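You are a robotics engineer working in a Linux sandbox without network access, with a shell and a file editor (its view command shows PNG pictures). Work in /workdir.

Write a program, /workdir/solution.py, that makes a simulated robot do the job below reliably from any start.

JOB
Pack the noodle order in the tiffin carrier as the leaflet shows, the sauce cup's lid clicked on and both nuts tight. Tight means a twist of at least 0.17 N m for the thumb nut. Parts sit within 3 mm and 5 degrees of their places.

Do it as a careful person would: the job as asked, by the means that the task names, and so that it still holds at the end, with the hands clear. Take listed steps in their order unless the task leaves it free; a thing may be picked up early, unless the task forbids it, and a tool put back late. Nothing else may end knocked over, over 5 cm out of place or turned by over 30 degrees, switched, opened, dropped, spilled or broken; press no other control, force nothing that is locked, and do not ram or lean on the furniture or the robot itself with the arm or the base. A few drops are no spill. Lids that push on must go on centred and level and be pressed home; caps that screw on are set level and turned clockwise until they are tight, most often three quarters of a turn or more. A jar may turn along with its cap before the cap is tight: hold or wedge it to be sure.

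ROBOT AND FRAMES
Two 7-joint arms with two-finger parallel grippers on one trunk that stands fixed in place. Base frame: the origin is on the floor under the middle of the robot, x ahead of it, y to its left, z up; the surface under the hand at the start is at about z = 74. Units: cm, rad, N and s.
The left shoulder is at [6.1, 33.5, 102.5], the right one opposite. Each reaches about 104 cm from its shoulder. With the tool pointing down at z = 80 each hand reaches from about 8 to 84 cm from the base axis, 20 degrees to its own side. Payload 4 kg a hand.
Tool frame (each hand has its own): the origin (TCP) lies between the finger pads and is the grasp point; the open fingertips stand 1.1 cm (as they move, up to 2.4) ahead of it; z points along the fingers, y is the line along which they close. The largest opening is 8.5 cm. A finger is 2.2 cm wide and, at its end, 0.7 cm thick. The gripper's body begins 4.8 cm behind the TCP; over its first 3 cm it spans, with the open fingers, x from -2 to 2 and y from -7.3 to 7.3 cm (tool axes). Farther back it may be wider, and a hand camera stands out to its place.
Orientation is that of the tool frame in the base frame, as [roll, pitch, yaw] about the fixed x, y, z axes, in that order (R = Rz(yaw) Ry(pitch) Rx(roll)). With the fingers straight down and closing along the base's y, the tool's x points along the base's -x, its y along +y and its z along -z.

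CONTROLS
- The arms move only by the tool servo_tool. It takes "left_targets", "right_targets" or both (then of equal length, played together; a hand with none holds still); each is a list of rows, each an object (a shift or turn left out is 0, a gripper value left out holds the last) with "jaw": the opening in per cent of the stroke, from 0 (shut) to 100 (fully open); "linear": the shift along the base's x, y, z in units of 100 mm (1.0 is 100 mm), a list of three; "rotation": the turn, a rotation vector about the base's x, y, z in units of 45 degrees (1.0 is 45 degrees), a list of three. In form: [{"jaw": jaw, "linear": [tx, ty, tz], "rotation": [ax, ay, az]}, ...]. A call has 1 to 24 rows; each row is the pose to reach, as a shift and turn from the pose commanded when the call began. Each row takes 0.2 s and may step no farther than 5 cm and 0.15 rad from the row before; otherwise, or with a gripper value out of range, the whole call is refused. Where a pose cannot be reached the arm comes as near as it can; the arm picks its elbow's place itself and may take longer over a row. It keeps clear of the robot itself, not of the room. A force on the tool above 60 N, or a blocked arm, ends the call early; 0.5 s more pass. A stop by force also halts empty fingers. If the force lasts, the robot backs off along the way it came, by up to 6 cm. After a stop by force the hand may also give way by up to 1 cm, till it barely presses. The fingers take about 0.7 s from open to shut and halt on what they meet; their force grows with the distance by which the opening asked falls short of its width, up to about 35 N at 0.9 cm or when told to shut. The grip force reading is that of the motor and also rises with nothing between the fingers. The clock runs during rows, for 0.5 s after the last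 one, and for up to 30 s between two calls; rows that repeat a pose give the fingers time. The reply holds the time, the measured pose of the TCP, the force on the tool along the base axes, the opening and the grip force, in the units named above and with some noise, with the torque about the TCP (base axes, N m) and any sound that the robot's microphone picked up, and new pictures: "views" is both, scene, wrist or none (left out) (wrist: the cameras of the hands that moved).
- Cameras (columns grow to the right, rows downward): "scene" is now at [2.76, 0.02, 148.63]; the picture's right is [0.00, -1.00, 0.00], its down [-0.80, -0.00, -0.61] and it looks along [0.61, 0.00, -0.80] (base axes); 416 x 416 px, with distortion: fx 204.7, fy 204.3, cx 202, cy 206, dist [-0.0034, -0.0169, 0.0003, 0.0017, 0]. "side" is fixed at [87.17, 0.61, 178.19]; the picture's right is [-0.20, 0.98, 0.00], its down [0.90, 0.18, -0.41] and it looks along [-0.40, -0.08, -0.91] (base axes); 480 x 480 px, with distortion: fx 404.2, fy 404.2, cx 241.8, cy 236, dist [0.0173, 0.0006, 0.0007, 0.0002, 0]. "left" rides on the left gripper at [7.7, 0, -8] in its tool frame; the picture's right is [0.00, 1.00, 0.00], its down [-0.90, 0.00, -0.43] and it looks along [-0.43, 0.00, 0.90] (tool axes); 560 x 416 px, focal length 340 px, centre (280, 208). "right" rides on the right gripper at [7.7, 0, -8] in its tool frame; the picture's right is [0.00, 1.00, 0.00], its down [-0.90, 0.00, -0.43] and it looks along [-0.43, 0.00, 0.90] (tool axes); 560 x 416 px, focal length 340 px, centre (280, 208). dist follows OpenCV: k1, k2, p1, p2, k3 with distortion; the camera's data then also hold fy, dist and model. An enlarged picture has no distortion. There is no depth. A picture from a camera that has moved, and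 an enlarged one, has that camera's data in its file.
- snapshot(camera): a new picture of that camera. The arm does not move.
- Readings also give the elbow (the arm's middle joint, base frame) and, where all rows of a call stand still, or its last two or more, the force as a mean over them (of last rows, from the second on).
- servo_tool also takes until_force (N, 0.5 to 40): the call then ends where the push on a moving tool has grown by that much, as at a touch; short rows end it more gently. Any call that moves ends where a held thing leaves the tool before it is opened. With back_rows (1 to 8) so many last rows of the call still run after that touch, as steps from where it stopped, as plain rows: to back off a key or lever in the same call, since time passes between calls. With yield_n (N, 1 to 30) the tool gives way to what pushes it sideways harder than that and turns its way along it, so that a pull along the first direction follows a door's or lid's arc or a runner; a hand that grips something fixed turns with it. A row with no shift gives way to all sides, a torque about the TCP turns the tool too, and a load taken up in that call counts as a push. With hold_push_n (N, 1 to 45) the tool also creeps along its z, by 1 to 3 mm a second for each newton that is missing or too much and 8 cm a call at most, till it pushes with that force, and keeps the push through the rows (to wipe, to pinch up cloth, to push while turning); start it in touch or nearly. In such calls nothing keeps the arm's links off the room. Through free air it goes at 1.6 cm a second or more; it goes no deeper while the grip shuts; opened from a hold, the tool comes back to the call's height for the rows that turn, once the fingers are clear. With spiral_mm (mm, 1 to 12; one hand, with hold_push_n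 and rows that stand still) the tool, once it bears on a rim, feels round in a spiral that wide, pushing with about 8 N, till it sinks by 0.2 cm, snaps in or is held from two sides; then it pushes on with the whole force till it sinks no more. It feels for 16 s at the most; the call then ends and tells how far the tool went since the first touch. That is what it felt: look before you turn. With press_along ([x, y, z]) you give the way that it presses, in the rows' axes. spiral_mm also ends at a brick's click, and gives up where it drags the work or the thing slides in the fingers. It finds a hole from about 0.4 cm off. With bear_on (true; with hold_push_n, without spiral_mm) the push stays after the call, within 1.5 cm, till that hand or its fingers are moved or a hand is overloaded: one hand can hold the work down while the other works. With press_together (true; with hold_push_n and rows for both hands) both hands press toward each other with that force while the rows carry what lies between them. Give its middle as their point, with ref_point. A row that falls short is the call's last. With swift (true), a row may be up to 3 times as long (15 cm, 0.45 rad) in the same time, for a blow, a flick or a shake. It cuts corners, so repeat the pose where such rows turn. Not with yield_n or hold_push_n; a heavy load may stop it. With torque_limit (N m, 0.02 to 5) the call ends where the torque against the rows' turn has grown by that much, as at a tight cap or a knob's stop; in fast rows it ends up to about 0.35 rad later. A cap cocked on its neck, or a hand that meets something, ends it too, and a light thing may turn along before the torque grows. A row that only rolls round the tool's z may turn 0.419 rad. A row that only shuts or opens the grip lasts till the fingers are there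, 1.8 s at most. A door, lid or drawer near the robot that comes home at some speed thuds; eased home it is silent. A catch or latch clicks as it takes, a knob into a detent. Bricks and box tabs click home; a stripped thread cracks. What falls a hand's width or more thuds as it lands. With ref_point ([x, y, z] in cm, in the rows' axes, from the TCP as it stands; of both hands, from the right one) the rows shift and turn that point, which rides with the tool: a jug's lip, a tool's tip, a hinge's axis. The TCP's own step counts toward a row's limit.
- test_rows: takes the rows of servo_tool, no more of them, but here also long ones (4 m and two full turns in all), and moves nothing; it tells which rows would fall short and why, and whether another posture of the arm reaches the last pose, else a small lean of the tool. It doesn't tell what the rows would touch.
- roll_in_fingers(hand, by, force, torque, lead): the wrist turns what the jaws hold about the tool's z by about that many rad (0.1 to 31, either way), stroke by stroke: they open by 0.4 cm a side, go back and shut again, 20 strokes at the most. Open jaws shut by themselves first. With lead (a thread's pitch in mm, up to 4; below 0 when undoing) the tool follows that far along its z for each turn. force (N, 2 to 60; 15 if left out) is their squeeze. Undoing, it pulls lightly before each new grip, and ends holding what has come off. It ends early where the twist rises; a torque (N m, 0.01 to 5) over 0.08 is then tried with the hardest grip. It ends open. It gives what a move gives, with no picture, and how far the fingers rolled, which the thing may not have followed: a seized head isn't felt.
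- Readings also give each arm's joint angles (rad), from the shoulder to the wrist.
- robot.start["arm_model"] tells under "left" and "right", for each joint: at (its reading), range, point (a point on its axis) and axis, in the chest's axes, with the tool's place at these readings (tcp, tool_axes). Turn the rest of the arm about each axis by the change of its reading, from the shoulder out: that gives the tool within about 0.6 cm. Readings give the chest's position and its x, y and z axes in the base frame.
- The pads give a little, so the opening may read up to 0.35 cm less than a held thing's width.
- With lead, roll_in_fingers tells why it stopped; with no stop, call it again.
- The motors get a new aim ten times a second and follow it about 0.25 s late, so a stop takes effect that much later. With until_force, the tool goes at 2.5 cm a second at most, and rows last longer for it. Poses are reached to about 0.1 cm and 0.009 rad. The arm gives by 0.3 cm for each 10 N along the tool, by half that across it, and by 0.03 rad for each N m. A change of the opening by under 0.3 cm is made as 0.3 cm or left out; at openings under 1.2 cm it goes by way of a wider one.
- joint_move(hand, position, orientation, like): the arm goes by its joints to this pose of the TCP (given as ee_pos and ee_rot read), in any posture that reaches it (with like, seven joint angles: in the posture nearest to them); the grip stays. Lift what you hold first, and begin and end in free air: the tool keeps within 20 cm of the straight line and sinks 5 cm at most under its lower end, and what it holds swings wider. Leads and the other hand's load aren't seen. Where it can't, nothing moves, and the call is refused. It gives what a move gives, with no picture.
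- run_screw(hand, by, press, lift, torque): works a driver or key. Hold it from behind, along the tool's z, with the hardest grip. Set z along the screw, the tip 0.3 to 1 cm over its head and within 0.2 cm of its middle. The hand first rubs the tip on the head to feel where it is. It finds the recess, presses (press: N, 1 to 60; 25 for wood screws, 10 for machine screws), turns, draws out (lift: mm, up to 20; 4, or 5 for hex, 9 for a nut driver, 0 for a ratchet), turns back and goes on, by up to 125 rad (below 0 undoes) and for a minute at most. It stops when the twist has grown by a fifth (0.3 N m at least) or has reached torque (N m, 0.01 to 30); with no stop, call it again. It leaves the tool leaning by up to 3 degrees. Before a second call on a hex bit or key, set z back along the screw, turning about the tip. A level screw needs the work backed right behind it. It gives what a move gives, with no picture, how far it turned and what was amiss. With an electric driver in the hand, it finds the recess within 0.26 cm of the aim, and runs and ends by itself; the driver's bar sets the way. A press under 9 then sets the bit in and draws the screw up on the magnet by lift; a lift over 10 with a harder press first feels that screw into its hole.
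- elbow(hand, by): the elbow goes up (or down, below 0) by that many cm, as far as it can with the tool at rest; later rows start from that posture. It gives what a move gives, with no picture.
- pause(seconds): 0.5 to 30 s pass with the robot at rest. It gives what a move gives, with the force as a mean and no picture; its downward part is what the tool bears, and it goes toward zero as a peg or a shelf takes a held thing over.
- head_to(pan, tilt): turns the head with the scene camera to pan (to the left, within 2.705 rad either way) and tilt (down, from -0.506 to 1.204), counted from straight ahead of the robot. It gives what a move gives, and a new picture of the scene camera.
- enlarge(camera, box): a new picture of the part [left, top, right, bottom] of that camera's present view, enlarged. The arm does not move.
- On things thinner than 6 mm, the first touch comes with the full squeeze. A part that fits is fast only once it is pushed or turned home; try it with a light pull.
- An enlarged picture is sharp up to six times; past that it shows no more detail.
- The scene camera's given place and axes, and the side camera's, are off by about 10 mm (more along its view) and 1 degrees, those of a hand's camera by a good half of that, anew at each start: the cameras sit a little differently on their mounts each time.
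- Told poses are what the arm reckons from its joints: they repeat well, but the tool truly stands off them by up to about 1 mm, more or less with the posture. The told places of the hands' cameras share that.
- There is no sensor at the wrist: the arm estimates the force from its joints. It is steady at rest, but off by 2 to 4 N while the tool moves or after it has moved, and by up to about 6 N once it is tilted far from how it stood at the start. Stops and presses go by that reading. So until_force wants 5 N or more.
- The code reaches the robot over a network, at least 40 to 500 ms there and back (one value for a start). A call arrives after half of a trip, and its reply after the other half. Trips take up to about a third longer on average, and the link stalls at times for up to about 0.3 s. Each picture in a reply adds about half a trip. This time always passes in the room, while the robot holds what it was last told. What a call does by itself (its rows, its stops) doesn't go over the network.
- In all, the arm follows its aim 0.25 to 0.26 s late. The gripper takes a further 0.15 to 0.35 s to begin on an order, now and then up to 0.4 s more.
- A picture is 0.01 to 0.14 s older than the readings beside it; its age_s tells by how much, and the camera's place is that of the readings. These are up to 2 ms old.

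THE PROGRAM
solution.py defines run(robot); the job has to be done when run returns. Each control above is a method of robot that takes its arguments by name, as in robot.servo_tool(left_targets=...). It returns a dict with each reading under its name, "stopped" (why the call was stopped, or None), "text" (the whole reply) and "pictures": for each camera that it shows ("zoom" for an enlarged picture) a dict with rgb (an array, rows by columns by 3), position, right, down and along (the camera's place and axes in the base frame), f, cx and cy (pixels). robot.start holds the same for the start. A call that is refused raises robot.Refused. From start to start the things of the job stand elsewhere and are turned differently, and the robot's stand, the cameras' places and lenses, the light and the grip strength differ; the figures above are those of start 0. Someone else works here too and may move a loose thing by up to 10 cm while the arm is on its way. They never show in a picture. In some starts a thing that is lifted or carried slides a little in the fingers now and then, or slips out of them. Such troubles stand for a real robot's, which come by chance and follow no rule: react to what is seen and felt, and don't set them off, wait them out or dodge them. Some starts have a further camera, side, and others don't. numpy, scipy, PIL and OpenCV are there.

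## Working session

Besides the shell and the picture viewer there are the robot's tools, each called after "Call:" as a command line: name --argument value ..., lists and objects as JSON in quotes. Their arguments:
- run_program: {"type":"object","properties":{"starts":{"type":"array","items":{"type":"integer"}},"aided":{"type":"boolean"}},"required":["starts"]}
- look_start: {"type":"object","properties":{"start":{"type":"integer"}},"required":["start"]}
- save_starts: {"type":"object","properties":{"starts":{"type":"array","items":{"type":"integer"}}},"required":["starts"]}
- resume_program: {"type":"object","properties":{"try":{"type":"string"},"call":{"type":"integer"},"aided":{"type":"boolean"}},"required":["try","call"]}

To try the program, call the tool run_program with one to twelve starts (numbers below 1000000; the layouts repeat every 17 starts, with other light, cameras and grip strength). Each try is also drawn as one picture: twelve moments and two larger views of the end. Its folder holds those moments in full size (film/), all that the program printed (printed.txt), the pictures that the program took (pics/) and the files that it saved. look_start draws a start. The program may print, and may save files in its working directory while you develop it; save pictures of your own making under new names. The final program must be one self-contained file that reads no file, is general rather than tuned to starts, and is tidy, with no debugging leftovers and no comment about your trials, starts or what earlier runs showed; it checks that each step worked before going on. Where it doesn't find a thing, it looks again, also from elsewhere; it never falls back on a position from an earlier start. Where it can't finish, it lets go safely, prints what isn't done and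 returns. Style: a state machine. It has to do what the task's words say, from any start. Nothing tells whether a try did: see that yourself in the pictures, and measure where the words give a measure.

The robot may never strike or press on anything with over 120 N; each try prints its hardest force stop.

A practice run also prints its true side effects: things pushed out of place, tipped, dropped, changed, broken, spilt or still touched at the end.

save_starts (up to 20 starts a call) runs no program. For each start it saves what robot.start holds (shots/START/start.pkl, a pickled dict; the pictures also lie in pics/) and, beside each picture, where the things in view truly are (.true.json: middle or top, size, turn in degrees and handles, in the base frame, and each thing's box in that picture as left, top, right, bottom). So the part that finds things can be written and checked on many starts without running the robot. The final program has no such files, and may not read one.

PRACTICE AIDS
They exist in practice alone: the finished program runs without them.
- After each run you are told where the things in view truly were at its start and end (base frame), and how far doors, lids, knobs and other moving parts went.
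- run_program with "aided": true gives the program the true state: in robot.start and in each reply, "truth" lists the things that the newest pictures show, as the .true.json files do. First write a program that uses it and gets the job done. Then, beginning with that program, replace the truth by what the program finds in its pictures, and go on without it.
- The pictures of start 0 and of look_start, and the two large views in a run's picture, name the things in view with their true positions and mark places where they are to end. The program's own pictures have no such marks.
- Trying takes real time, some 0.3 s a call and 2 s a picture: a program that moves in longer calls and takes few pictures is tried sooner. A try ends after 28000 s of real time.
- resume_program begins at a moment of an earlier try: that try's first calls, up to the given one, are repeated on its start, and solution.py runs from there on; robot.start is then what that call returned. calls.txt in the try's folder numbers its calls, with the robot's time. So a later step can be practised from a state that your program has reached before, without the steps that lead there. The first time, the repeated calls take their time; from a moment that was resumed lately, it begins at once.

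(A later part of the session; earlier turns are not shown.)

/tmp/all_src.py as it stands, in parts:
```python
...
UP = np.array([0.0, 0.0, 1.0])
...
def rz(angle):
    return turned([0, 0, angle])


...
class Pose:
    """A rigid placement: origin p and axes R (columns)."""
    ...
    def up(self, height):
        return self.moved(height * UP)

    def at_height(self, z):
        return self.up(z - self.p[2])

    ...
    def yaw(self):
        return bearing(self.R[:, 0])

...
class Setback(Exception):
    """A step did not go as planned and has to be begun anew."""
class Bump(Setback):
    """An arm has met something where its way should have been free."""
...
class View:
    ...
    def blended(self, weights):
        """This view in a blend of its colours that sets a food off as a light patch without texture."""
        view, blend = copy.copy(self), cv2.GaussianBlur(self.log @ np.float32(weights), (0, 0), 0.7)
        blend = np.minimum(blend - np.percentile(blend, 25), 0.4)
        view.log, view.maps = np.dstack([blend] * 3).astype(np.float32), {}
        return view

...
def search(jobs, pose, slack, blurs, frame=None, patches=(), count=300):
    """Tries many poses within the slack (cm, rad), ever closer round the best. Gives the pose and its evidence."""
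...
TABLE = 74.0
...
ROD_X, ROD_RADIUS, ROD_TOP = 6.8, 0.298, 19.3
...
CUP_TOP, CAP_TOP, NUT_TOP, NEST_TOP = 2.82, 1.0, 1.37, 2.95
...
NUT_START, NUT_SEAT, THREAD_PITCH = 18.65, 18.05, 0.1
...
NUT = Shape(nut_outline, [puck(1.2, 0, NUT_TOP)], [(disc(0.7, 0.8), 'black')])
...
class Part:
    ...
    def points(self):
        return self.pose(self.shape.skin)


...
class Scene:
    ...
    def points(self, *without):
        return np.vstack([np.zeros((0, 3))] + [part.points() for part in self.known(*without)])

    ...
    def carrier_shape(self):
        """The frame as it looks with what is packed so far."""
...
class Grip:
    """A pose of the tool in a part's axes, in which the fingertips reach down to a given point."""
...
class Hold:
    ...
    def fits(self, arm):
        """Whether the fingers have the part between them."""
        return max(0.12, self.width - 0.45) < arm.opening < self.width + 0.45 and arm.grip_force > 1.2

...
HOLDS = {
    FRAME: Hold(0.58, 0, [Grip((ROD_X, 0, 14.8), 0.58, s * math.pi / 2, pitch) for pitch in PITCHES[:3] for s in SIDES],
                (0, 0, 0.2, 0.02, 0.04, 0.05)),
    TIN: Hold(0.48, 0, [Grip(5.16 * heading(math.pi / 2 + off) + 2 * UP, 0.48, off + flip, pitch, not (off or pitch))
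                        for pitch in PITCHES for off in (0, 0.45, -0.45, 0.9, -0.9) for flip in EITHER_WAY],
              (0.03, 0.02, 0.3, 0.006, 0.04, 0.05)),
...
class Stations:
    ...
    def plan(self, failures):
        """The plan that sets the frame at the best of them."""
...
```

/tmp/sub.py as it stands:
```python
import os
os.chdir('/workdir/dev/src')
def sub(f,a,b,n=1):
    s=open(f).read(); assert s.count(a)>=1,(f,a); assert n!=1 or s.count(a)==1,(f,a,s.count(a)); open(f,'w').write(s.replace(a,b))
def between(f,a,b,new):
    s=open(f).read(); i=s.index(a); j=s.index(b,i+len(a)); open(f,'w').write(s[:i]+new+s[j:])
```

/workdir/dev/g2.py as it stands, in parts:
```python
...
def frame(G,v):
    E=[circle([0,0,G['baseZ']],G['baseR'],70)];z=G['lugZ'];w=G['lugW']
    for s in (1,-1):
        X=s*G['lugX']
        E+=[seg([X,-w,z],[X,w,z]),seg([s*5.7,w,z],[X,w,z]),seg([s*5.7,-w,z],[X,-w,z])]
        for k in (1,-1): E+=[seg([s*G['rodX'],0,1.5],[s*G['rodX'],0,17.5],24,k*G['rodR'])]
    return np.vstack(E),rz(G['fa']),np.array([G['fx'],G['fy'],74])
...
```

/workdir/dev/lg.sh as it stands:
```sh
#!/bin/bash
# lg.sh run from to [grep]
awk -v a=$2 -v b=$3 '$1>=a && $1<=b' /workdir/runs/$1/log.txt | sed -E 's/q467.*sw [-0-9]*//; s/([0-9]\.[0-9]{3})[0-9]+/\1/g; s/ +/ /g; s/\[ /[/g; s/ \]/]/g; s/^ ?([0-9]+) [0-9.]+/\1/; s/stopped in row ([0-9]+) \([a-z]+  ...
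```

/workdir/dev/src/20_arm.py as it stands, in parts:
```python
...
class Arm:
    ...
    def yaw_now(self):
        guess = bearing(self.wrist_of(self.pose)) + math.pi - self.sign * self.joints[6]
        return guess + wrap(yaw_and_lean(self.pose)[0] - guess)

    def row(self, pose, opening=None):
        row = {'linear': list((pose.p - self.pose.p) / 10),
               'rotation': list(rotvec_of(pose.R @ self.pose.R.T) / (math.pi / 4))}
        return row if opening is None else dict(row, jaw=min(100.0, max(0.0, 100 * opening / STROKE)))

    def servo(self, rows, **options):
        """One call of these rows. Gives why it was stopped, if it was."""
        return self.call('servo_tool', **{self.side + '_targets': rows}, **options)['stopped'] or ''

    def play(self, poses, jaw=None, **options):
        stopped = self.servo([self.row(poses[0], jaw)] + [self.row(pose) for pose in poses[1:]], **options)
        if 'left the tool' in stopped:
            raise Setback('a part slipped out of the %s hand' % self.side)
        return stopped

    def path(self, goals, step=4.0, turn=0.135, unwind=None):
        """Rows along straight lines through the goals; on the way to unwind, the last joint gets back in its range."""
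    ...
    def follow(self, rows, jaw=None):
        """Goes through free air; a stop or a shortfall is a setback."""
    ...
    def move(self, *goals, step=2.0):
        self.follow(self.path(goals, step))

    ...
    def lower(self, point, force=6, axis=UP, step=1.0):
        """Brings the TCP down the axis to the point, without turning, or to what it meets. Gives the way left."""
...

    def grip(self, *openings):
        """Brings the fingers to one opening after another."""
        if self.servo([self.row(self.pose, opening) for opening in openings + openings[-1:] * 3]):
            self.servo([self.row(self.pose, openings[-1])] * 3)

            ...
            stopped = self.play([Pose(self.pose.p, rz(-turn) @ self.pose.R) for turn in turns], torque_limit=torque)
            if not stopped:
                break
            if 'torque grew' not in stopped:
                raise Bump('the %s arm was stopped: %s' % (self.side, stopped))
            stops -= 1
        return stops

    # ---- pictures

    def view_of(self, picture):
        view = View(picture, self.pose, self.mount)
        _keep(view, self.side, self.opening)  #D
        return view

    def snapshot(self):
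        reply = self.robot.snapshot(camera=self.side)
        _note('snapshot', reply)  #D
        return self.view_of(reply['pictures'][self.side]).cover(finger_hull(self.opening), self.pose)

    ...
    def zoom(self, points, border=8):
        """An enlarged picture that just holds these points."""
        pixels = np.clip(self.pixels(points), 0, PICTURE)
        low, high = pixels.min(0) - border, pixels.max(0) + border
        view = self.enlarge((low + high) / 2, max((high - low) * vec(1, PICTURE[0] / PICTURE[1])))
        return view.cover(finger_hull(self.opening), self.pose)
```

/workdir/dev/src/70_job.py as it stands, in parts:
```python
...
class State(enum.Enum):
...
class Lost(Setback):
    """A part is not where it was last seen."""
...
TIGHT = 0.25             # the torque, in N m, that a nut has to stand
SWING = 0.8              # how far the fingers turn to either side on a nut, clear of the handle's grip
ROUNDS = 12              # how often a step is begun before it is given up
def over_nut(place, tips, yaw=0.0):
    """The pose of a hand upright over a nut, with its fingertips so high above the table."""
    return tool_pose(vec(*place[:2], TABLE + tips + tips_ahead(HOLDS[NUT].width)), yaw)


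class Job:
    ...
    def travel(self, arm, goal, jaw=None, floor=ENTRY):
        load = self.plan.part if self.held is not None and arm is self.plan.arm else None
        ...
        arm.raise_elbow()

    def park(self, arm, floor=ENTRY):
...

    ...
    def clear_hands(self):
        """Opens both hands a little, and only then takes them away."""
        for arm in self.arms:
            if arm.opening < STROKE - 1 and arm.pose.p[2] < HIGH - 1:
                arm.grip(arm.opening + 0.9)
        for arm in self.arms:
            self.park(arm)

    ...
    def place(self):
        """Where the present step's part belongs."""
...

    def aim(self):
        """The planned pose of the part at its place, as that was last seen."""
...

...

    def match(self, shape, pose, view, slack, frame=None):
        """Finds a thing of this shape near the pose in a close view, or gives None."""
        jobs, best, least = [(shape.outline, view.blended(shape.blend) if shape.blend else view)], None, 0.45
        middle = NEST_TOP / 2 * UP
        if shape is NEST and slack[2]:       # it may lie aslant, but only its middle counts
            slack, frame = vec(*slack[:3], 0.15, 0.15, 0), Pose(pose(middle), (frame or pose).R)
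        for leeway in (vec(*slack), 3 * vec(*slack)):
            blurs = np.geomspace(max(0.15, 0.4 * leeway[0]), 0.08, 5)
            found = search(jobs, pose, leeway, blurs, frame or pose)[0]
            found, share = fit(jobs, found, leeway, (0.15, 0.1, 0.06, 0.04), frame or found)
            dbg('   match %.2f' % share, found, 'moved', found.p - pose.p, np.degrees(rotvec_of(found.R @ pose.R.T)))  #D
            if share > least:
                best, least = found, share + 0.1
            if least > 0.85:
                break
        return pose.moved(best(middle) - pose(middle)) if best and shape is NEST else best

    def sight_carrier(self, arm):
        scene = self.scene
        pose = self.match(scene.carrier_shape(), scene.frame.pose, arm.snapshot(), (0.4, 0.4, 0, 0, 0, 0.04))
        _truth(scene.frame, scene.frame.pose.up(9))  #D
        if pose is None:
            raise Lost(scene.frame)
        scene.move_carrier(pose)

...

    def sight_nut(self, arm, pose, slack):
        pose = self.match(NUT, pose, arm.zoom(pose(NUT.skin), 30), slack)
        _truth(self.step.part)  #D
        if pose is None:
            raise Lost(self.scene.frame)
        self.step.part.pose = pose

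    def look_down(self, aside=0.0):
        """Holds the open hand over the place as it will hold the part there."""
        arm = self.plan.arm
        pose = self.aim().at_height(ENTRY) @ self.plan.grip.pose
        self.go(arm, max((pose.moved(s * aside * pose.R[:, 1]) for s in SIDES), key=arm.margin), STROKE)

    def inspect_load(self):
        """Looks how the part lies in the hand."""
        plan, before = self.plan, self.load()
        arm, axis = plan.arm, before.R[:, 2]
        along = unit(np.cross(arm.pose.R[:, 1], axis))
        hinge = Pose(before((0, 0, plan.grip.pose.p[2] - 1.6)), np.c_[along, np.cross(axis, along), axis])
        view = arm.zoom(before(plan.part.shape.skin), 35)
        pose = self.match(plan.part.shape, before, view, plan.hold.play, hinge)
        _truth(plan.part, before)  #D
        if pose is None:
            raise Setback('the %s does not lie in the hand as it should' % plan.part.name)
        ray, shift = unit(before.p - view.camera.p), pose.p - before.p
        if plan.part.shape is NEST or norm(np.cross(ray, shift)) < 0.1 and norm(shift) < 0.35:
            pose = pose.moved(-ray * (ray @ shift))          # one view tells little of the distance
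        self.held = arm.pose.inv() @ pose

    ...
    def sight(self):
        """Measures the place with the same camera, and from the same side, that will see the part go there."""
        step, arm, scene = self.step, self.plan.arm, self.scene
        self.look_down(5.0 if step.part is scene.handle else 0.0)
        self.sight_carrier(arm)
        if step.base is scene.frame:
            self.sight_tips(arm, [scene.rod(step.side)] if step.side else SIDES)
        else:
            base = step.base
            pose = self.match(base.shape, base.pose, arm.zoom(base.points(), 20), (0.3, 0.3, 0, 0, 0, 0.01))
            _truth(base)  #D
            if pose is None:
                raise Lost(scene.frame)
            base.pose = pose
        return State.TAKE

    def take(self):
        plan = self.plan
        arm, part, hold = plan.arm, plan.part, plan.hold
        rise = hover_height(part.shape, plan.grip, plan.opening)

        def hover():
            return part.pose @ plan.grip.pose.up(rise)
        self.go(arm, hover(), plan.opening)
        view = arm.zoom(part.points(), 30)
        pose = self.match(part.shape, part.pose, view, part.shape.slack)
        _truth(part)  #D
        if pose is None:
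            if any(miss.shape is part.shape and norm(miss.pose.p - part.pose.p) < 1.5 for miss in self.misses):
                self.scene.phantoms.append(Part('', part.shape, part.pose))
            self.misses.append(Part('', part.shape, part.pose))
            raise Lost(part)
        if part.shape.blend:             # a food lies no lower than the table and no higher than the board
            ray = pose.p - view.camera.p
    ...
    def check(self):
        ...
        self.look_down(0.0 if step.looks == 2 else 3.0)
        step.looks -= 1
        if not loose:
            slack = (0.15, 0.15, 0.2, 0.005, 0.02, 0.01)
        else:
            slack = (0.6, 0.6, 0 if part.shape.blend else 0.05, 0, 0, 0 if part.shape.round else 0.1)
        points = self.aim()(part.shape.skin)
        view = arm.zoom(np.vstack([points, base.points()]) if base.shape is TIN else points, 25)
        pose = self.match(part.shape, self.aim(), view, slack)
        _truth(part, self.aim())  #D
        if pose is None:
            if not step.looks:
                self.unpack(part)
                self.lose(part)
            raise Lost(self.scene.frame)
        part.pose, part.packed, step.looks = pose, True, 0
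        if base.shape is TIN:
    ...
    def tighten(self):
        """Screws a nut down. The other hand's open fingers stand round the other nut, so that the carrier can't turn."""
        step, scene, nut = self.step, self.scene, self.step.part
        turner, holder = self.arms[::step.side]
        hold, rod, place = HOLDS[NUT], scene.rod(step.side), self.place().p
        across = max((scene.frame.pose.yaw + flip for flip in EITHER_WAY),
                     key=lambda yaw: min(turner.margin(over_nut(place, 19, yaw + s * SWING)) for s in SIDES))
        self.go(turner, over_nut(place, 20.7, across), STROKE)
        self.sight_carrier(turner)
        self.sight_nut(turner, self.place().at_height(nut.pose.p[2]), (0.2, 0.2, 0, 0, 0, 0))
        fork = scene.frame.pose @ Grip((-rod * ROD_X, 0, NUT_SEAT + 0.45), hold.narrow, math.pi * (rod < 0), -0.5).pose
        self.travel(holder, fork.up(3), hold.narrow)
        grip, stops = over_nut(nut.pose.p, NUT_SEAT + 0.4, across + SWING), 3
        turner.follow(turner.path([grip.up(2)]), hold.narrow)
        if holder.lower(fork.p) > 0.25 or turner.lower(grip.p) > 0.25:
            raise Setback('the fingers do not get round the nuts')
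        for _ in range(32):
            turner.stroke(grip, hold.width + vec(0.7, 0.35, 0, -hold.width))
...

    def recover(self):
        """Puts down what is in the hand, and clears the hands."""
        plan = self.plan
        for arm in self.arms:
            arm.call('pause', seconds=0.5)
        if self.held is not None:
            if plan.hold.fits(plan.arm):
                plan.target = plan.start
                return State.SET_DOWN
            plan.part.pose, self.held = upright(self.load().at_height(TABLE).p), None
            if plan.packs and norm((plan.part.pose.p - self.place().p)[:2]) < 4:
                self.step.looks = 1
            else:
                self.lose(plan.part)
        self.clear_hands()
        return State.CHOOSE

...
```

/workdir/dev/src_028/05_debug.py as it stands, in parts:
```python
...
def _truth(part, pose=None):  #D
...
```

View /workdir/pics/m.png

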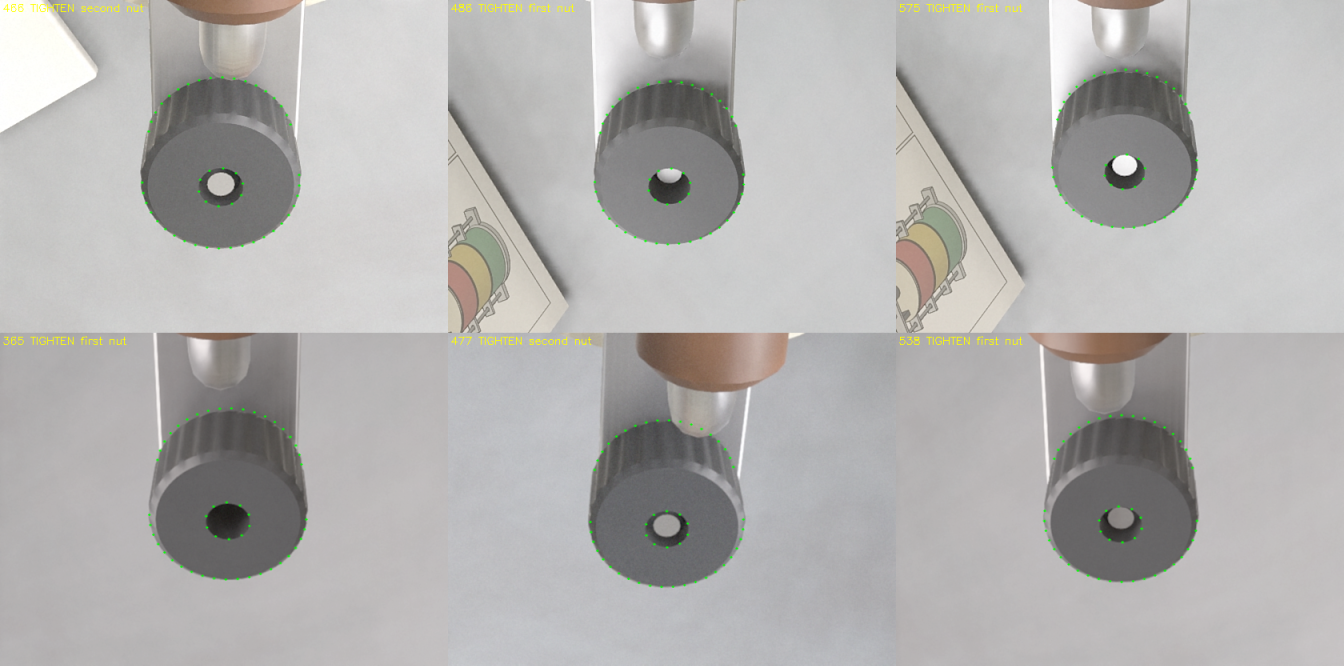

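```bash
cd /workdir; grep -n -A14 "^def handle_outline" dev/src/40_parts.py; grep -n -A5 "^HANDLE" dev/src/40_parts.py; cat dev/src/15_hull.py; cat > /tmp/st.py <<'E'
import re,glob,collections
for f in sorted(glob.glob('/workdir/runs/030_*/log.txt')):
    prev=None;out=[];tight=False
    for l in open(f):
        if '== TIGHTEN' in l: out.append('|')
        m=re.search(r' ([lr]) servo .*yaw ([-0-9.]+) .*op ([0-9.]+)',l)
        if m:
            y=float(m.group(2))
            s=re.search(r'stopped in row (\d+).*torque grew',l)
            if s: out.append('%s:S%s/%.1f'%(l.split()[0],s.group(1),(prev-y+180)%360-180))
            prev=y
    print(f.split('/')[-2],' '.join(out))
E
python3 /tmp/st.py
```

```text
70:def handle_outline(eye):
71-    bar = np.vstack([e for s in SIDES for e in (ring((s * ROD_X, 0, BAR_TOP), 0.4, 16),
72-                                                tab(s, 3.6, 8.0, 1.19, BAR_TOP, 0.25, 10, eye))])
73-    bar = bar[~behind_rod(bar[:, :3], eye, (-3, 0, GRIP_AXIS), (3, 0, GRIP_AXIS), 0.85)]
74-    grip = line((-2, 0, GRIP_AXIS), (2, 0, GRIP_AXIS), 14)
75-    return np.vstack([bar] + [flank(grip, s * 0.79, eye) for s in SIDES])
76-
77-
78-def lid_rim_outline(eye):
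79-    return lathe([(5.4, 0.57), (5.4, 0.8)], 80, eye)
80-
81-
82-def lid_outline(eye):
83-    return np.vstack([lid_rim_outline(eye), lathe([(1.03, 1.15), (1.03, 2.26)], 24, eye, 1)])
84-
175:HANDLE = Shape(handle_outline, [block((-8, -1.2, 1.8), (8, 1.2, BAR_TOP)), block((-4.6, -1.2, 0), (4.6, 1.2, 1.8)),
176-                                block((-3.3, -0.8, BAR_TOP), (3.3, 0.8, 7.0))],
177-               [(line((-2, 0, GRIP_AXIS), (2, 0, GRIP_AXIS), 8)[:, :3], 'wood')], yaws=HALF_TURN)
178-NUT = Shape(nut_outline, [puck(1.2, 0, NUT_TOP)], [(disc(0.7, 0.8), 'black')])
179-BOARD = Shape(board_outline, [block((-10, -4.25, 0), (10, 4.25, 0.5))],
180-              [(np.vstack([disc(3, BOARD_TOP, x) for x in (-6, 0, 6)]), 'white')], yaws=HALF_TURN)


# ---------------------------------------------------------------- solids
#
# A hull is an array with one row for each block: its middle, its half sizes and the radius
# by which its upright edges are rounded.

SIDES = (1, -1)
STROKE = 8.52


def block(low, high, rounding=0.0):
    low, high = np.minimum(low, high), np.maximum(low, high)
    return np.r_[(low + high) / 2, (high - low) / 2, rounding]


def puck(radius, low, high, x=0.0):
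    return block((x - radius, -radius, low), (x + radius, radius, high), radius)


def skin_of(hull, spacing=1.3):
    """Points on the faces of these blocks."""
    points = []
    for row in hull:
        half = row[3:6]
        grid = np.array(list(itertools.product(*(np.linspace(-h, h, math.ceil(2 * h / spacing) + 1) for h in half))))
        grid = grid[(abs(grid) == half).any(1)]
        if row[6]:
            grid[:, :2] *= (abs(grid[:, :2]).max(1) / np.maximum(np.linalg.norm(grid[:, :2], axis=1), 1e-6))[:, None]
        points.append(grid + row[:3])
    return np.vstack(points)


def gap(hull, pose, points):
    """The least distance, up to 4 cm, from the points to the hull at this pose."""
    local = pose.inv()(points)
    low, high = (hull[:, :3] - hull[:, 3:6]).min(0) - 4, (hull[:, :3] + hull[:, 3:6]).max(0) + 4
    local = local[((local > low) & (local < high)).all(1)]
    if not len(local):
        return 4.0
    beyond = abs(local[:, None] - hull[:, :3]) - hull[:, 3:6]
    corner = beyond[..., :2] + hull[:, 6:]
    across = np.linalg.norm(np.maximum(corner, 0), axis=-1) + np.minimum(corner.max(-1), 0) - hull[:, 6]
    outside = np.hypot(np.maximum(across, 0), np.maximum(beyond[..., 2], 0))
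    return min(4.0, float((outside + np.minimum(np.maximum(across, beyond[..., 2]), 0)).min()))


def lowest(hull, pose):
    """The height of the hull's lowest corner."""
    return float((pose(hull[:, :3])[:, 2] - hull[:, 3:6] @ abs(pose.R[2])).min())


def tips_ahead(opening):
    """How far the fingertips stand ahead of the TCP."""
    return float(np.interp(opening, [0, 1.7, 4.3, 6.5, STROKE], [2.44, 2.44, 2.22, 1.78, 1.1]))


def finger_hull(opening):
    """The fingers and their knuckles, in tool axes."""
    half, tip = opening / 2, tips_ahead(opening)
    hull = []
    for s in SIDES:
        for depth, inner, outer, back, front in (
                (1.1, half, half + 0.7, tip - 0.7, tip), (1.1, half, half + 1.35, tip - 4.2, tip - 0.7),
                (1.45, half, half + 2.9, tip - 5.0, tip - 4.15), (1.45, half, min(half + 4.2, 7.4), -5, tip - 4.8),
                (1.45, half, 7.4, -10, -4.8)):
            hull.append(block((-depth, s * inner, back), (depth, s * outer, front)))
    return np.array(hull)


def gripper_hull(opening):
    """The fingers with the gripper's body, its cameras and the wrist, in tool axes."""
    inner = opening / 2 + 2
    return np.vstack([finger_hull(opening), block((-2, -inner, -10), (2, inner, -4)), puck(3.9, -22, -9.8),
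                      puck(4.8, -36, -22), block((-5.4, -1.6, -12.2), (-3.0, 1.6, -8.1)),
                      block((6.2, -1.25, -11.6), (9.8, 1.25, -8.0)), block((3.5, -0.6, -12.6), (7.0, 0.6, -10)),
                      block((0, -4.5, -17.2), (7.9, 4.5, -14.1))])
030_start34 | 346:S16/62.2 359:S12/46.8 368:S21/87.5 | 397:S16/61.9 410:S4/10.6 415:S5/14.3 | 433:S14/50.8 438:S6/18.0 439:S17/64.6 | 467:S12/45.0 470:S5/13.8 | | 510:S12/41.3 515:S12/46.2 516:S6/18.1 | 543:S3/8.5 544:S2/1.5 545:S2/0.7 | 564:S11/44.7 567:S18/70.5 576:S5/13.0
030_start38 | | 409:S6/21.6 420:S11/44.2 443:S8/31.1 | 474:S14/56.8 475:S2/1.7 476:S2/1.5
030_start40 | 355:S5/16.1 358:S17/69.5 | 440:S12/44.8 447:S6/15.8 448:S3/5.9 | 472:S8/23.4 473:S3/2.3 474:S3/2.1 | 493:S7/24.2 496:S15/57.1 499:S5/15.5 | 515:S4/8.5 516:S8/23.9 519:S3/5.9 | 535:S12/44.8 540:S6/16.7 545:S3/7.4 | 561:S11/41.7 562:S3/3.3 565:S7/23.9 | 581:S4/6.5 | 600:S2/1.2 601:S2/1.9 602:S19/75.7
030_start47 | 380:S16/59.9 381:S7/29.1 | 432:S13/50.6 441:S21/87.8 | 457:S19/77.5 460:S2/1.9 461:S2/1.7 | 500:S17/66.7 503:S16/62.2 504:S2/0.7
030_start50 | 365:S4/13.0 392:S17/67.8 | 434:S3/9.8 461:S21/88.3 | | 489:S5/18.4 490:S2/0.6 491:S2/0.4 | 509:S21/85.4 511:S16/62.7 514:S16/61.9
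030_start7 | | 424:S4/10.1 469:S6/23.3 470:S6/18.5 | 501:S5/16.6 502:S10/37.6 503:S2/1.2 | 529:S7/20.3 530:S2/0.9 531:S2/0.5
```

```bash
cd /workdir; dev/lg.sh 030_start7 114 146; echo; dev/lg.sh 030_start47 126 156; sed -n 283,311p dev/src/70_job.py
```

```text
114 match 0.82 <58.60 -1.79 74.00 yaw -91.6 tilt 0.0> moved [0.02 -0.2 -0.] [0. -0. 0.16]
114 TRUTH tiffin frame [58.6, -1.6, 83.6] 88.0 0 [74.0, 93.3]
115 match 0.83 <58.64 -1.76 74.84 yaw 88.3 tilt 0.3> moved [0.07 0.11 0.] [0. 0. -0.51]
115 TRUTH green tin [58.5, -1.7, 77.4] -92.0 0 [74.8, 80.0]
115 == TAKE skewer
116 r [40.52 -0.19 80.24] yaw -174.7 F [0.4 -0.3 0.4] op 4.91 0.0 
117 match 0.78 <40.36 -0.28 74.72 yaw -155.3 tilt 1.6> moved [0.03 0. -0.08] [0.33 -0.68 1.]
117 TRUTH meatball skewer [40.3, -0.2, 76.1] 24.0 0 [74.8, 77.4]
118 r [40.51 -0.17 80.3] yaw -173.7 F [2.8 -0.1 -0.2] op 4.91 0.1 
119 r [40.45 -0.3 77.95] yaw -173.7 F [0.6 -0.9 1.3] op 4.91 0.1 
120 r [40.44 -0.29 78.] yaw -173.7 F [0.55 -0.91 1.29] op 2.65 2.4 S7 the held thing left the tool; the commanded pose is now the measured one
121 r [40.44 -0.28 78.02] yaw -173.7 F [0.55 -0.92 1.37] op 2.57 24.8 
122 r [40.4 -0.33 79.98] yaw -173.7 F [1.5 -1.1 -0.4] op 2.48 0.1 
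122 SETBACK the skewer has not come along
122 == RECOVER skewer
123 l pause [39.99 42.03 105.99] yaw 88.4 F [-1.34 -0.36 -0.04] op 8.53 0.1 
124 r pause [40.42 -0.31 80.] yaw -173.7 F [1.62 -0.94 -0.5] op 2.48 0.0 
125 r [40.42 -0.31 79.99] yaw -173.7 F [1.61 -0.9 -0.49] op 3.35 0.1 
126 r [40.06 -41.97 106.03] yaw -173.7 F [1.3 -0.8 1.3] op 3.35 0.1 
126 == FIND skewer
127 r [46.78 -0.29 97.05] yaw 179.9 F [0.8 -0.9 0.6] op 8.53 0.0 
129 r [42.08 -6.7 97.11] yaw 105.1 F [0.8 -0.9 0.1] op 8.53 0.1 
130 candidate skewer <40.27 -0.29 74.56 yaw 25.1 tilt 3.6> 0.55 
130 candidate skewer <42.52 1.09 73.92 yaw 43.5 tilt 0.7> 0.19 clash
130 plan right packs <40.27 -0.29 74.56 yaw -154.9 tilt 3.6> -> <58.64 -1.76 76.05 yaw 88.4 tilt 0.0> lean 0 4.9
130 == SIGHT skewer
131 r [58.62 -1.81 97.9] yaw 106.9 F [0.2 -2.2 -0.3] op 8.53 0.2 
132 match 0.76 <58.55 -1.72 74.00 yaw -92.5 tilt 0.0> moved [-0.05 0.07 -0.] [-0. 0. -0.98]
132 TRUTH tiffin frame [58.6, -1.6, 83.6] 88.0 0 [74.0, 93.3]
133 match 0.89 <58.60 -1.72 74.84 yaw 87.4 tilt 0.3> moved [0.01 -0.03 -0.] [-0. -0. 0.04]
133 TRUTH green tin [58.5, -1.7, 77.4] -92.0 0 [74.8, 80.0]
133 == TAKE skewer
134 r [40.6 -0.05 80.04] yaw -136.7 F [0.7 -0.8 -0.8] op 4.91 0.1 
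135 match 0.83 <40.48 -0.26 74.82 yaw -155.7 tilt 0.4> moved [0.21 0.03 0.26] [1.29 -2.92 -0.74]
135 TRUTH meatball skewer [40.4, -0.2, 76.1] 24.0 0 [74.8, 77.4]
136 r [40.5 -0.31 80.35] yaw -137.3 F [0.9 -1.4 0.6] op 4.91 0.1 
137 r [40.46 -0.24 78.09] yaw -137.3 F [-0.3 -0.7 0.4] op 4.91 0.0 
138 r [40.45 -0.24 78.1] yaw -137.3 F [-0.32 -0.7 0.48] op 2.65 3.1 
139 r [40.5 -0.25 80.11] yaw -137.3 F [-0.1 0.2 -0.6] op 2.65 3.3 
139 == SET_IN skewer
140 r [58.58 -1.7 97.91] yaw 106.0 F [0.8 0. -0.2] op 2.65 3.1 
141 match 0.82 <58.60 -1.73 94.65 yaw 87.7 tilt 0.6> moved [0.01 0. 0.04] [-0.32 -0.09 -0.03]
141 TRUTH meatball skewer [58.6, -1.6, 95.9] -92.0 1 [94.5, 97.3]
142 guard 0.83 [0.02 -0.01 0.] 226
142 aim <58.60 -1.72 76.08 yaw 87.5 tilt 0.0> askew 0.006 gap 0.13
143 r [58.56 -1.76 81.78] yaw 105.6 F [0.8 -0.9 0.5] op 2.65 3.2 
144 r [58.62 -1.72 79.41] yaw 105.6 F [1.8 -0.4 -0.2] op 2.65 3.4 
144 load at <58.63 -1.71 76.12 yaw 87.2 tilt 0.2> wanted 76.08
145 r [58.62 -1.72 79.42] yaw 105.6 F [1.72 -0.44 0.] op 3.56 0.1 
146 r [58.61 -1.71 81.8] yaw 105.6 F [0.1 -0.7 0.7] op 3.56 0.2 
146 == CHECK skewer

126 match 0.88 <57.98 -5.64 74.00 yaw 87.3 tilt 0.0> moved [-0.02 0.09 0.] [0. 0. 0.25]
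126 TRUTH tiffin frame [58.0, -5.7, 83.6] 87.0 0 [74.0, 93.3]
127 match 0.90 <58.01 -5.63 79.64 yaw 87.0 tilt 0.0> moved [0.01 -0.09 0.] [-0. -0. 0.14]
127 TRUTH yellow tin [58.0, -5.7, 82.2] -93.0 0 [79.6, 84.8]
127 == TAKE noodle nest
128 r [41.22 -12.97 79.65] yaw -179.6 F [0.8 0.5 -3.3] op 7.4 0.0 
129 match 0.96 <41.31 -12.51 74.73 yaw 179.5 tilt 18.3> moved [0.09 0.43 0.25] [18.2 -1.73 -0.21]
129 TRUTH noodle nest [41.1, -13.0, 76.0] 171.0 18 [73.8, 78.2]
130 r [41.34 -12.88 79.89] yaw 179.9 F [-0.1 -0.3 -2.7] op 7.4 0.1 
131 r [41.21 -13. 77.78] yaw 179.9 F [-0.1 0.9 0.3] op 7.4 0.0 
132 r [41.23 -12.99 77.88] yaw 179.9 F [-0.27 0.83 0.89] op 4.97 23.7 S7 the held thing left the tool; the commanded pose is now the measured one
133 r [41.23 -13.01 77.91] yaw 179.9 F [-0.51 0.02 -0.33] op 5.16 1.9 S2 the held thing left the tool; the commanded pose is now the measured one
134 r [41.21 -13.04 79.9] yaw 179.9 F [0.6 1.8 -2.7] op 5.05 0.1 
134 SETBACK the noodle nest has not come along
134 == RECOVER noodle nest
135 l pause [39.99 41.99 106.07] yaw -92.7 F [-0.3 0.56 0.8] op 8.53 0.0 
136 r pause [41.19 -13.05 79.88] yaw 179.9 F [0.55 1.8 -2.73] op 5.05 0.1 
137 r [41.19 -13.05 79.88] yaw 179.9 F [0.54 1.81 -2.73] op 5.97 0.1 
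138 r [40.04 -41.96 106.01] yaw 180.0 F [-0.7 0.8 -0.8] op 5.97 0.1 
138 == FIND noodle nest
139 r [47.71 -12.98 97.24] yaw 179.9 F [-0.3 1.3 -0.9] op 8.53 0.1 
141 r [42.88 -19.34 97.3] yaw 105.0 F [1. 1. -1.9] op 8.53 0.0 
142 candidate noodle nest <40.98 -13.23 74.02 yaw 0.0 tilt 0.0> 0.84 
142 plan right packs <40.98 -13.23 74.02 yaw 150.0 tilt 0.0> -> <58.01 -5.63 80.33 yaw 147.3 tilt 0.0> lean 0 7.45
142 == SIGHT noodle nest
143 r [58.02 -5.65 97.59] yaw 147.3 F [0.7 -1.9 -0.7] op 8.53 0.1 
144 match 0.85 <57.97 -5.62 74.00 yaw 87.2 tilt 0.0> moved [-0.02 0.02 0.] [-0. 0. -0.11]
144 TRUTH tiffin frame [58.0, -5.7, 83.6] 87.0 0 [74.0, 93.3]
145 match 0.89 <57.97 -5.64 79.64 yaw 86.6 tilt 0.0> moved [-0.02 -0.03 -0.] [0. 0. -0.27]
145 TRUTH yellow tin [58.0, -5.7, 82.2] -93.0 0 [79.6, 84.8]
145 == TAKE noodle nest
146 r [40.95 -13.27 79.25] yaw 150.0 F [1.5 1. -1.5] op 7.45 0.0 
147 match 1.00 <41.24 -12.84 74.64 yaw 150.7 tilt 16.1> moved [0.26 0.38 0.62] [15.96 -1.79 -0.14]
147 TRUTH noodle nest [41.1, -13.3, 75.9] 172.0 16 [73.8, 78.1]
148 r [41.28 -13.2 79.84] yaw 149.9 F [0. -0.3 -2.6] op 7.45 0.0 
149 r [41.11 -13.27 77.62] yaw 149.9 F [0.6 -0.2 -1.5] op 7.45 0.1 
150 r [41.17 -13.29 77.67] yaw 149.9 F [0.66 -0.76 -0.87] op 5.21 4.1 
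151 r [41.17 -13.27 79.66] yaw 150.0 F [1.1 2.1 -2.9] op 5.21 3.5 
151 == SET_IN noodle nest
152 r [57.96 -5.65 97.6] yaw 147.2 F [0.5 0.8 -1.3] op 5.21 2.9 
153 match 0.97 <57.94 -5.15 94.39 yaw 148.3 tilt 18.6> moved [-0.03 0.52 -0.12] [18.8 -1.83 -0.07]
153 TRUTH noodle nest [57.9, -5.6, 95.9] 169.0 16 [93.7, 98.0]
154 guard 0.83 [0.01 -0.03 0.] 243
154 aim <57.97 -5.64 80.33 yaw 147.3 tilt 0.0> askew 0.000 gap 0.60
155 r [57.91 -5.61 85.92] yaw 147.3 F [0.4 1.7 -0.7] op 5.21 3.6 
156 r [57.99 -5.66 83.47] yaw 147.3 F [-0.6 1.9 0.2] op 5.21 2.8 
156 load at <58.00 -5.66 80.36 yaw 147.3 tilt 0.3> wanted 80.18
        arm.lower(arm.pose.p + aim.at_height(height)(level * UP) - self.load()(level * UP), force)
        dbg('   load at', self.load(), 'wanted %.2f' % height)  #D
        return self.load().p[2]

    def unpack(self, part):
        """Notes that all the steps of this part have to be done again."""
        part.packed = False
        for step in self.steps:
            step.done = step.done and step.part is not part

    def let_go(self, pose):
        """Opens the hand round a part that rests at this pose, and lifts it clear."""
        plan = self.plan
        plan.arm.grip(plan.hold.narrow)
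        plan.part.pose, self.held = pose, None
        plan.arm.move(plan.arm.pose.up(hover_height(plan.part.shape, plan.grip, plan.hold.narrow)))

    def leave_in_place(self):
        self.step.part.packed, self.step.looks = True, 2
        self.let_go(self.aim())
        return State.CHECK

    # ---- the states

    def start(self):
        for arm in self.arms:
            self.park(arm, HIGH - 2)
        return State.SURVEY
```

```bash
cd /workdir/dev/src; cp -r ../src ../src_030; cat > /tmp/e1.py <<'E'
from sub import *
f='70_job.py'
between(f,'    def match(self, shape, pose, view, slack, frame=None):','        middle = NEST_TOP / 2 * UP','''    def match(self, shape, pose, slack, *views, frame=None):
        """Finds a thing of this shape near the pose in close views, or gives None."""
        jobs = [(shape.outline, view.blended(shape.blend) if shape.blend else view) for view in views]
        best, least = None, 0.45
''')
sub(f,"self.match(scene.carrier_shape(), scene.frame.pose, arm.snapshot(), (0.4, 0.4, 0, 0, 0, 0.04))","self.match(scene.carrier_shape(), scene.frame.pose, (0.4, 0.4, 0, 0, 0, 0.04), arm.snapshot())")
sub(f,"self.match(plan.part.shape, before, view, plan.hold.play, hinge)","self.match(plan.part.shape, before, plan.hold.play, view, frame=hinge)")
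sub(f,"self.match(base.shape, base.pose, arm.zoom(base.points(), 20), (0.3, 0.3, 0, 0, 0, 0.01))","self.match(base.shape, base.pose, (0.3, 0.3, 0, 0, 0, 0.01), arm.zoom(base.points(), 20))")
sub(f,"self.match(part.shape, part.pose, view, part.shape.slack)","self.match(part.shape, part.pose, part.shape.slack, view)")
sub(f,"self.match(part.shape, self.aim(), view, slack)","self.match(part.shape, self.aim(), slack, view)")
between(f,'    def sight_nut(self, arm, pose, slack):','    def look_down(','''    def sight_nut(self, arm, tips, yaw):
        """Measures the nut before and after the open hand swings about it to this yaw."""
        nut = self.step.part
        first = arm.zoom(nut.points(), 30)
        arm.follow(arm.path([over_nut(nut.pose.p, tips, yaw)]), HOLDS[NUT].narrow)
        pose = self.match(NUT, nut.pose, (0.15, 0.15, 0.06, 0, 0, 0), first, arm.zoom(nut.points(), 30))
        _truth(nut)  #D
        if pose is None:
            raise Lost(self.scene.frame)
        nut.pose = pose

''')
between(f,"        self.sight_nut(turner, self.place().at_height(nut.pose.p[2])","    def recover(self):",'''        nut.pose = self.place().at_height(nut.pose.p[2])
        self.sight_nut(turner, 20.7, across - SWING)
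        fork = scene.frame.pose @ Grip((-rod * ROD_X, 0, NUT_GRIP), hold.narrow, math.pi * (rod < 0), -0.5).pose
        self.travel(holder, fork.up(3), hold.narrow)
        if holder.lower(fork.p) > 0.25 or turner.lower(over_nut(nut.pose.p, NUT_GRIP).p) > 0.25:
            raise Setback('the fingers do not get round the nuts')
        heights, last = [], step.seat == TABLE + NUT_SEAT
        while True:
            self.sight_nut(turner, NUT_GRIP, across + SWING)
            heights.append(nut.pose.p[2])
            stalled = len(heights) > 8 and heights[-9] - heights[-1] < 0.08
            if stalled or not last and heights[-1] < step.seat:
                break
            turner.grip(hold.width + 0.4, hold.width, 0, at=over_nut(nut.pose.p, NUT_GRIP, across + SWING))
            if not hold.fits(turner):
                raise Setback('the fingers have missed the nut')
            firm = turner.twist(2 * SWING, TIGHT)
            turner.grip(hold.narrow)
            if firm:
                break
        for arm in (turner, holder):
            arm.move(arm.pose.up(2.5))
        self.park(holder)
        _truth(nut)  #D
        _truth(scene.frame, scene.frame.pose.up(9))  #D
        if heights[-1] > step.seat + 0.25:
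            raise Setback('the nut does not go down to its seat')
        step.done = True
        return State.CHOOSE

''')
sub(f,"SWING = 0.8 ","NUT_GRIP = NUT_SEAT + 0.4        # the height of the fingertips on a nut\nSWING = 0.8 ")
sub(f,"                arm.grip(arm.opening + 0.9)","                arm.grip(max(arm.opening + 0.9, HOLDS[self.step.part.shape].narrow if self.step else 0))")
f='20_arm.py'
between(f,"    def grip(self, *openings):","    # ---- pictures",'''    def grip(self, *openings, at=None):
        """Brings the fingers to one opening after another, where they are or at a pose close by."""
        if self.servo([self.row(at or self.pose, opening) for opening in openings + openings[-1:] * 3]):
            self.servo([self.row(self.pose, openings[-1])] * 3)

    def twist(self, angle, torque):
        """Turns what it holds clockwise, by the angle at most. Tells whether that stands the torque again and again."""
        end, halts = self.yaw_now() - angle, 0
        while halts < 3 and self.yaw_now() > end + 0.15:
            before = self.yaw_now()
            turns = np.arange(0.06, before - end, 0.075)[:24]
            stopped = self.play([Pose(self.pose.p, rz(-turn) @ self.pose.R) for turn in turns], torque_limit=torque)
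            if not stopped:
                break
            if 'torque grew' not in stopped:
                raise Bump('the %s arm was stopped: %s' % (self.side, stopped))
            halts = halts + 1 if before - self.yaw_now() < 0.05 else 0
        return halts == 3

''')
E
cp /tmp/sub.py /workdir/dev/sub.py 2>/dev/null; ../py /tmp/e1.py; cd /workdir; cat dev/build.py; cat dev/test.py 2>/dev/null | head -40; ls dev; cat dev/t_nut.py | head -50
```

```text
import sys,glob,re
# build.py [final] [test.py]
final='final' in sys.argv
extra=[a for a in sys.argv[1:] if a.endswith('.py')]
s=''.join(open(f).read() for f in sorted(glob.glob('/workdir/dev/src/*.py'))+extra)
if final:
    s='\n'.join(l for l in s.split('\n') if not l.rstrip().endswith('#D'))
    s=re.sub(r'\n{4,}','\n\n\n',s).strip('\n')+'\n'
open('/workdir/solution.py','w').write(s)
compile(s,'solution.py','exec')
G.pkl
G2.pkl
G_cam.pkl
G_ee.pkl
G_eepos.pkl
a1.py
base.py
build.py
c1.py
c2.py
c3.py
c4.py
c5.py
col.py
d1.py
data.py
dims.py
food.pkl
g1.py
g2.py
g3.py
g4.py
g5.py
grip1.py
kin.py
lab.py
lay.py
lay2.py
layouts.pkl
leaf.py
lg.sh
m1.py
mont.py
mounts.pkl
mounts2.pkl
mounts3.pkl
names.py
off.py
p1.py
p2.py
py
src
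src_028
src_030
src_old
sub.py
t_cal.py
t_data.py
t_mech.py
t_n2.py
t_nut.py
t_q.py
t_x.py
tab.py
v1.py
vw.py

MOUNTS={'right': ([8.175, 0.1773, -8.5732], [-0.34036, -0.34951, 1.54221]), 'left': ([7.2517, 0.2412, -8.292], [-0.35634, -0.34608, 1.54428])}
def setup(robot,handle_on=False):
    robot.start['truth']=[]
    C=Cell(robot);P=C.P
    for k,(p,r) in MOUNTS.items(): C.arms[k].mount=Pose(p,turned(r))
    def add(n,sh,p,y): P[n]=Part(n,sh);P[n].pose=upright(p,rad(y))
    add('tiffin frame',FRAME,[61.81,-5.21,74],-93.1)
    add('red tin',TIN,[61.81,-5.21,84.4],-93.1);add('tiffin lid',LID,[61.81,-5.21,89],0)
    add('carrying handle',HANDLE,[61.81,-5.21,89.9] if handle_on else [65.4,33.6,74],-93.1 if handle_on else 31)
    add('nut0',NUT,[76.4,-41.6,74],0);add('nut1',NUT,[67.8,-37.7,74],0)
    return C
def run(robot):
    s=C=setup(robot);P=C.P;A=C.arms['left'];F=P['tiffin frame'];part=P['carrying handle'];ear=BAR_TOP;z=15.6
    best=None
    for g in s.takes(A,part,lambda g:abs(g.pitch)==.35):
        for flip in EITHER_WAY:
            q=F.pose@upright([0,0,ROD_TOP-ear+3],flip)@g.pose
            m=min(A.margin(q),6)
            if best is None or m>best[0]+.5: best=(m,g,flip,q)
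    m,g,flip,q=best;dbg('plan',part.name,m,g.pitch)
    s.rods(A,q)
    held=s.pick(A,part,g)
    at=lambda h:F.pose@upright([0,0,h],flip)@held.inv()
    A.move(*route(A,at(ROD_TOP-ear+3),Clearance(s.pts(part),1.6,part.shape,held)),rest=1)
    held=s.inhand(A,part,held)
    near=min(SIDES,key=lambda k:norm(F.pose([k*ROD_X,0,19])-(A.pose@CAMERA).p))
    _TAG[0]='tip';A.zoom(F.pose([[near*ROD_X,0,19.3],[near*ROD_X,0,19.3+3]]),40)
    def down(h,**k):
        want=F.pose@upright([0,0,h],flip);now=A.pose@held;hole=vec(0,0,ear)
        q=A.pose.moved(want(hole)-now(hole));dbg('  off',(want.inv()@now).p,rotvec_of(want.R.T@now.R)*1000)
        n=math.ceil(norm(q.p-A.pose.p)/1);rows=[Pose([*q.p[:2],zz],q.R) for zz in np.linspace(A.pose.p[2],q.p[2],n+1)[1:]]
        return A.play(rows+rows[-1:]*2,**k)
    down(ROD_TOP-ear+.8);_TAG[0]='tip';A.zoom(F.pose([[near*ROD_X,0,19.3]]),60)
    down(ROD_TOP-ear-.6,until_force=6);_TAG[0]='tip';A.zoom(F.pose([[near*ROD_X,0,19.3]]),60)
    s.inhand(A,part,held)
    r=down(z-.5,until_force=6);dbg('seat at',(A.pose@held).p[2]-74);A.still()
    s.inhand(A,part,held);part.pose=F.pose@upright([0,0,z],flip);part.packed=True
    A.grip(g.opening,4);A.move(backed(A.pose,6),rest=1);_TAG[0]='after';A.snapshot();s.truth(part.name,'tiffin frame')
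    A=C.use('right');F=P['tiffin frame'].pose
    k=min(SIDES,key=lambda k:F([k,0,0])[1]);q=max((F@tool_pose([k*ROD_X,0,26],y) for y in EITHER_WAY),key=A.margin)
    A.move(*route(A,q,Clearance(C.pts(),8.5)),jaw=8.6,rest=1);_TAG[0]='nut';A.snapshot();A.zoom(F([[k*ROD_X,0,19]]),40)
    part=P['nut1'];held=C.pick(A,part,C.takes(A,part)[0])
    held=Pose(held.p,DOWN);at=lambda h:Pose(F([k*ROD_X,0,h])-q.R@held.p,q.R)
    A.move(*route(A,at(23.5),Clearance(C.pts(part),2.4,NUT,held)),rest=1);A.snapshot();A.zoom(F([[k*ROD_X,0,19],[k*ROD_X,0,23]]),30)
    A.move(at(20.3),step=1,rest=1);A.zoom(F([[k*ROD_X,0,19],[k*ROD_X,0,21]]),30);dbg('HELD',held.p,F([k*ROD_X,0,0]))
```

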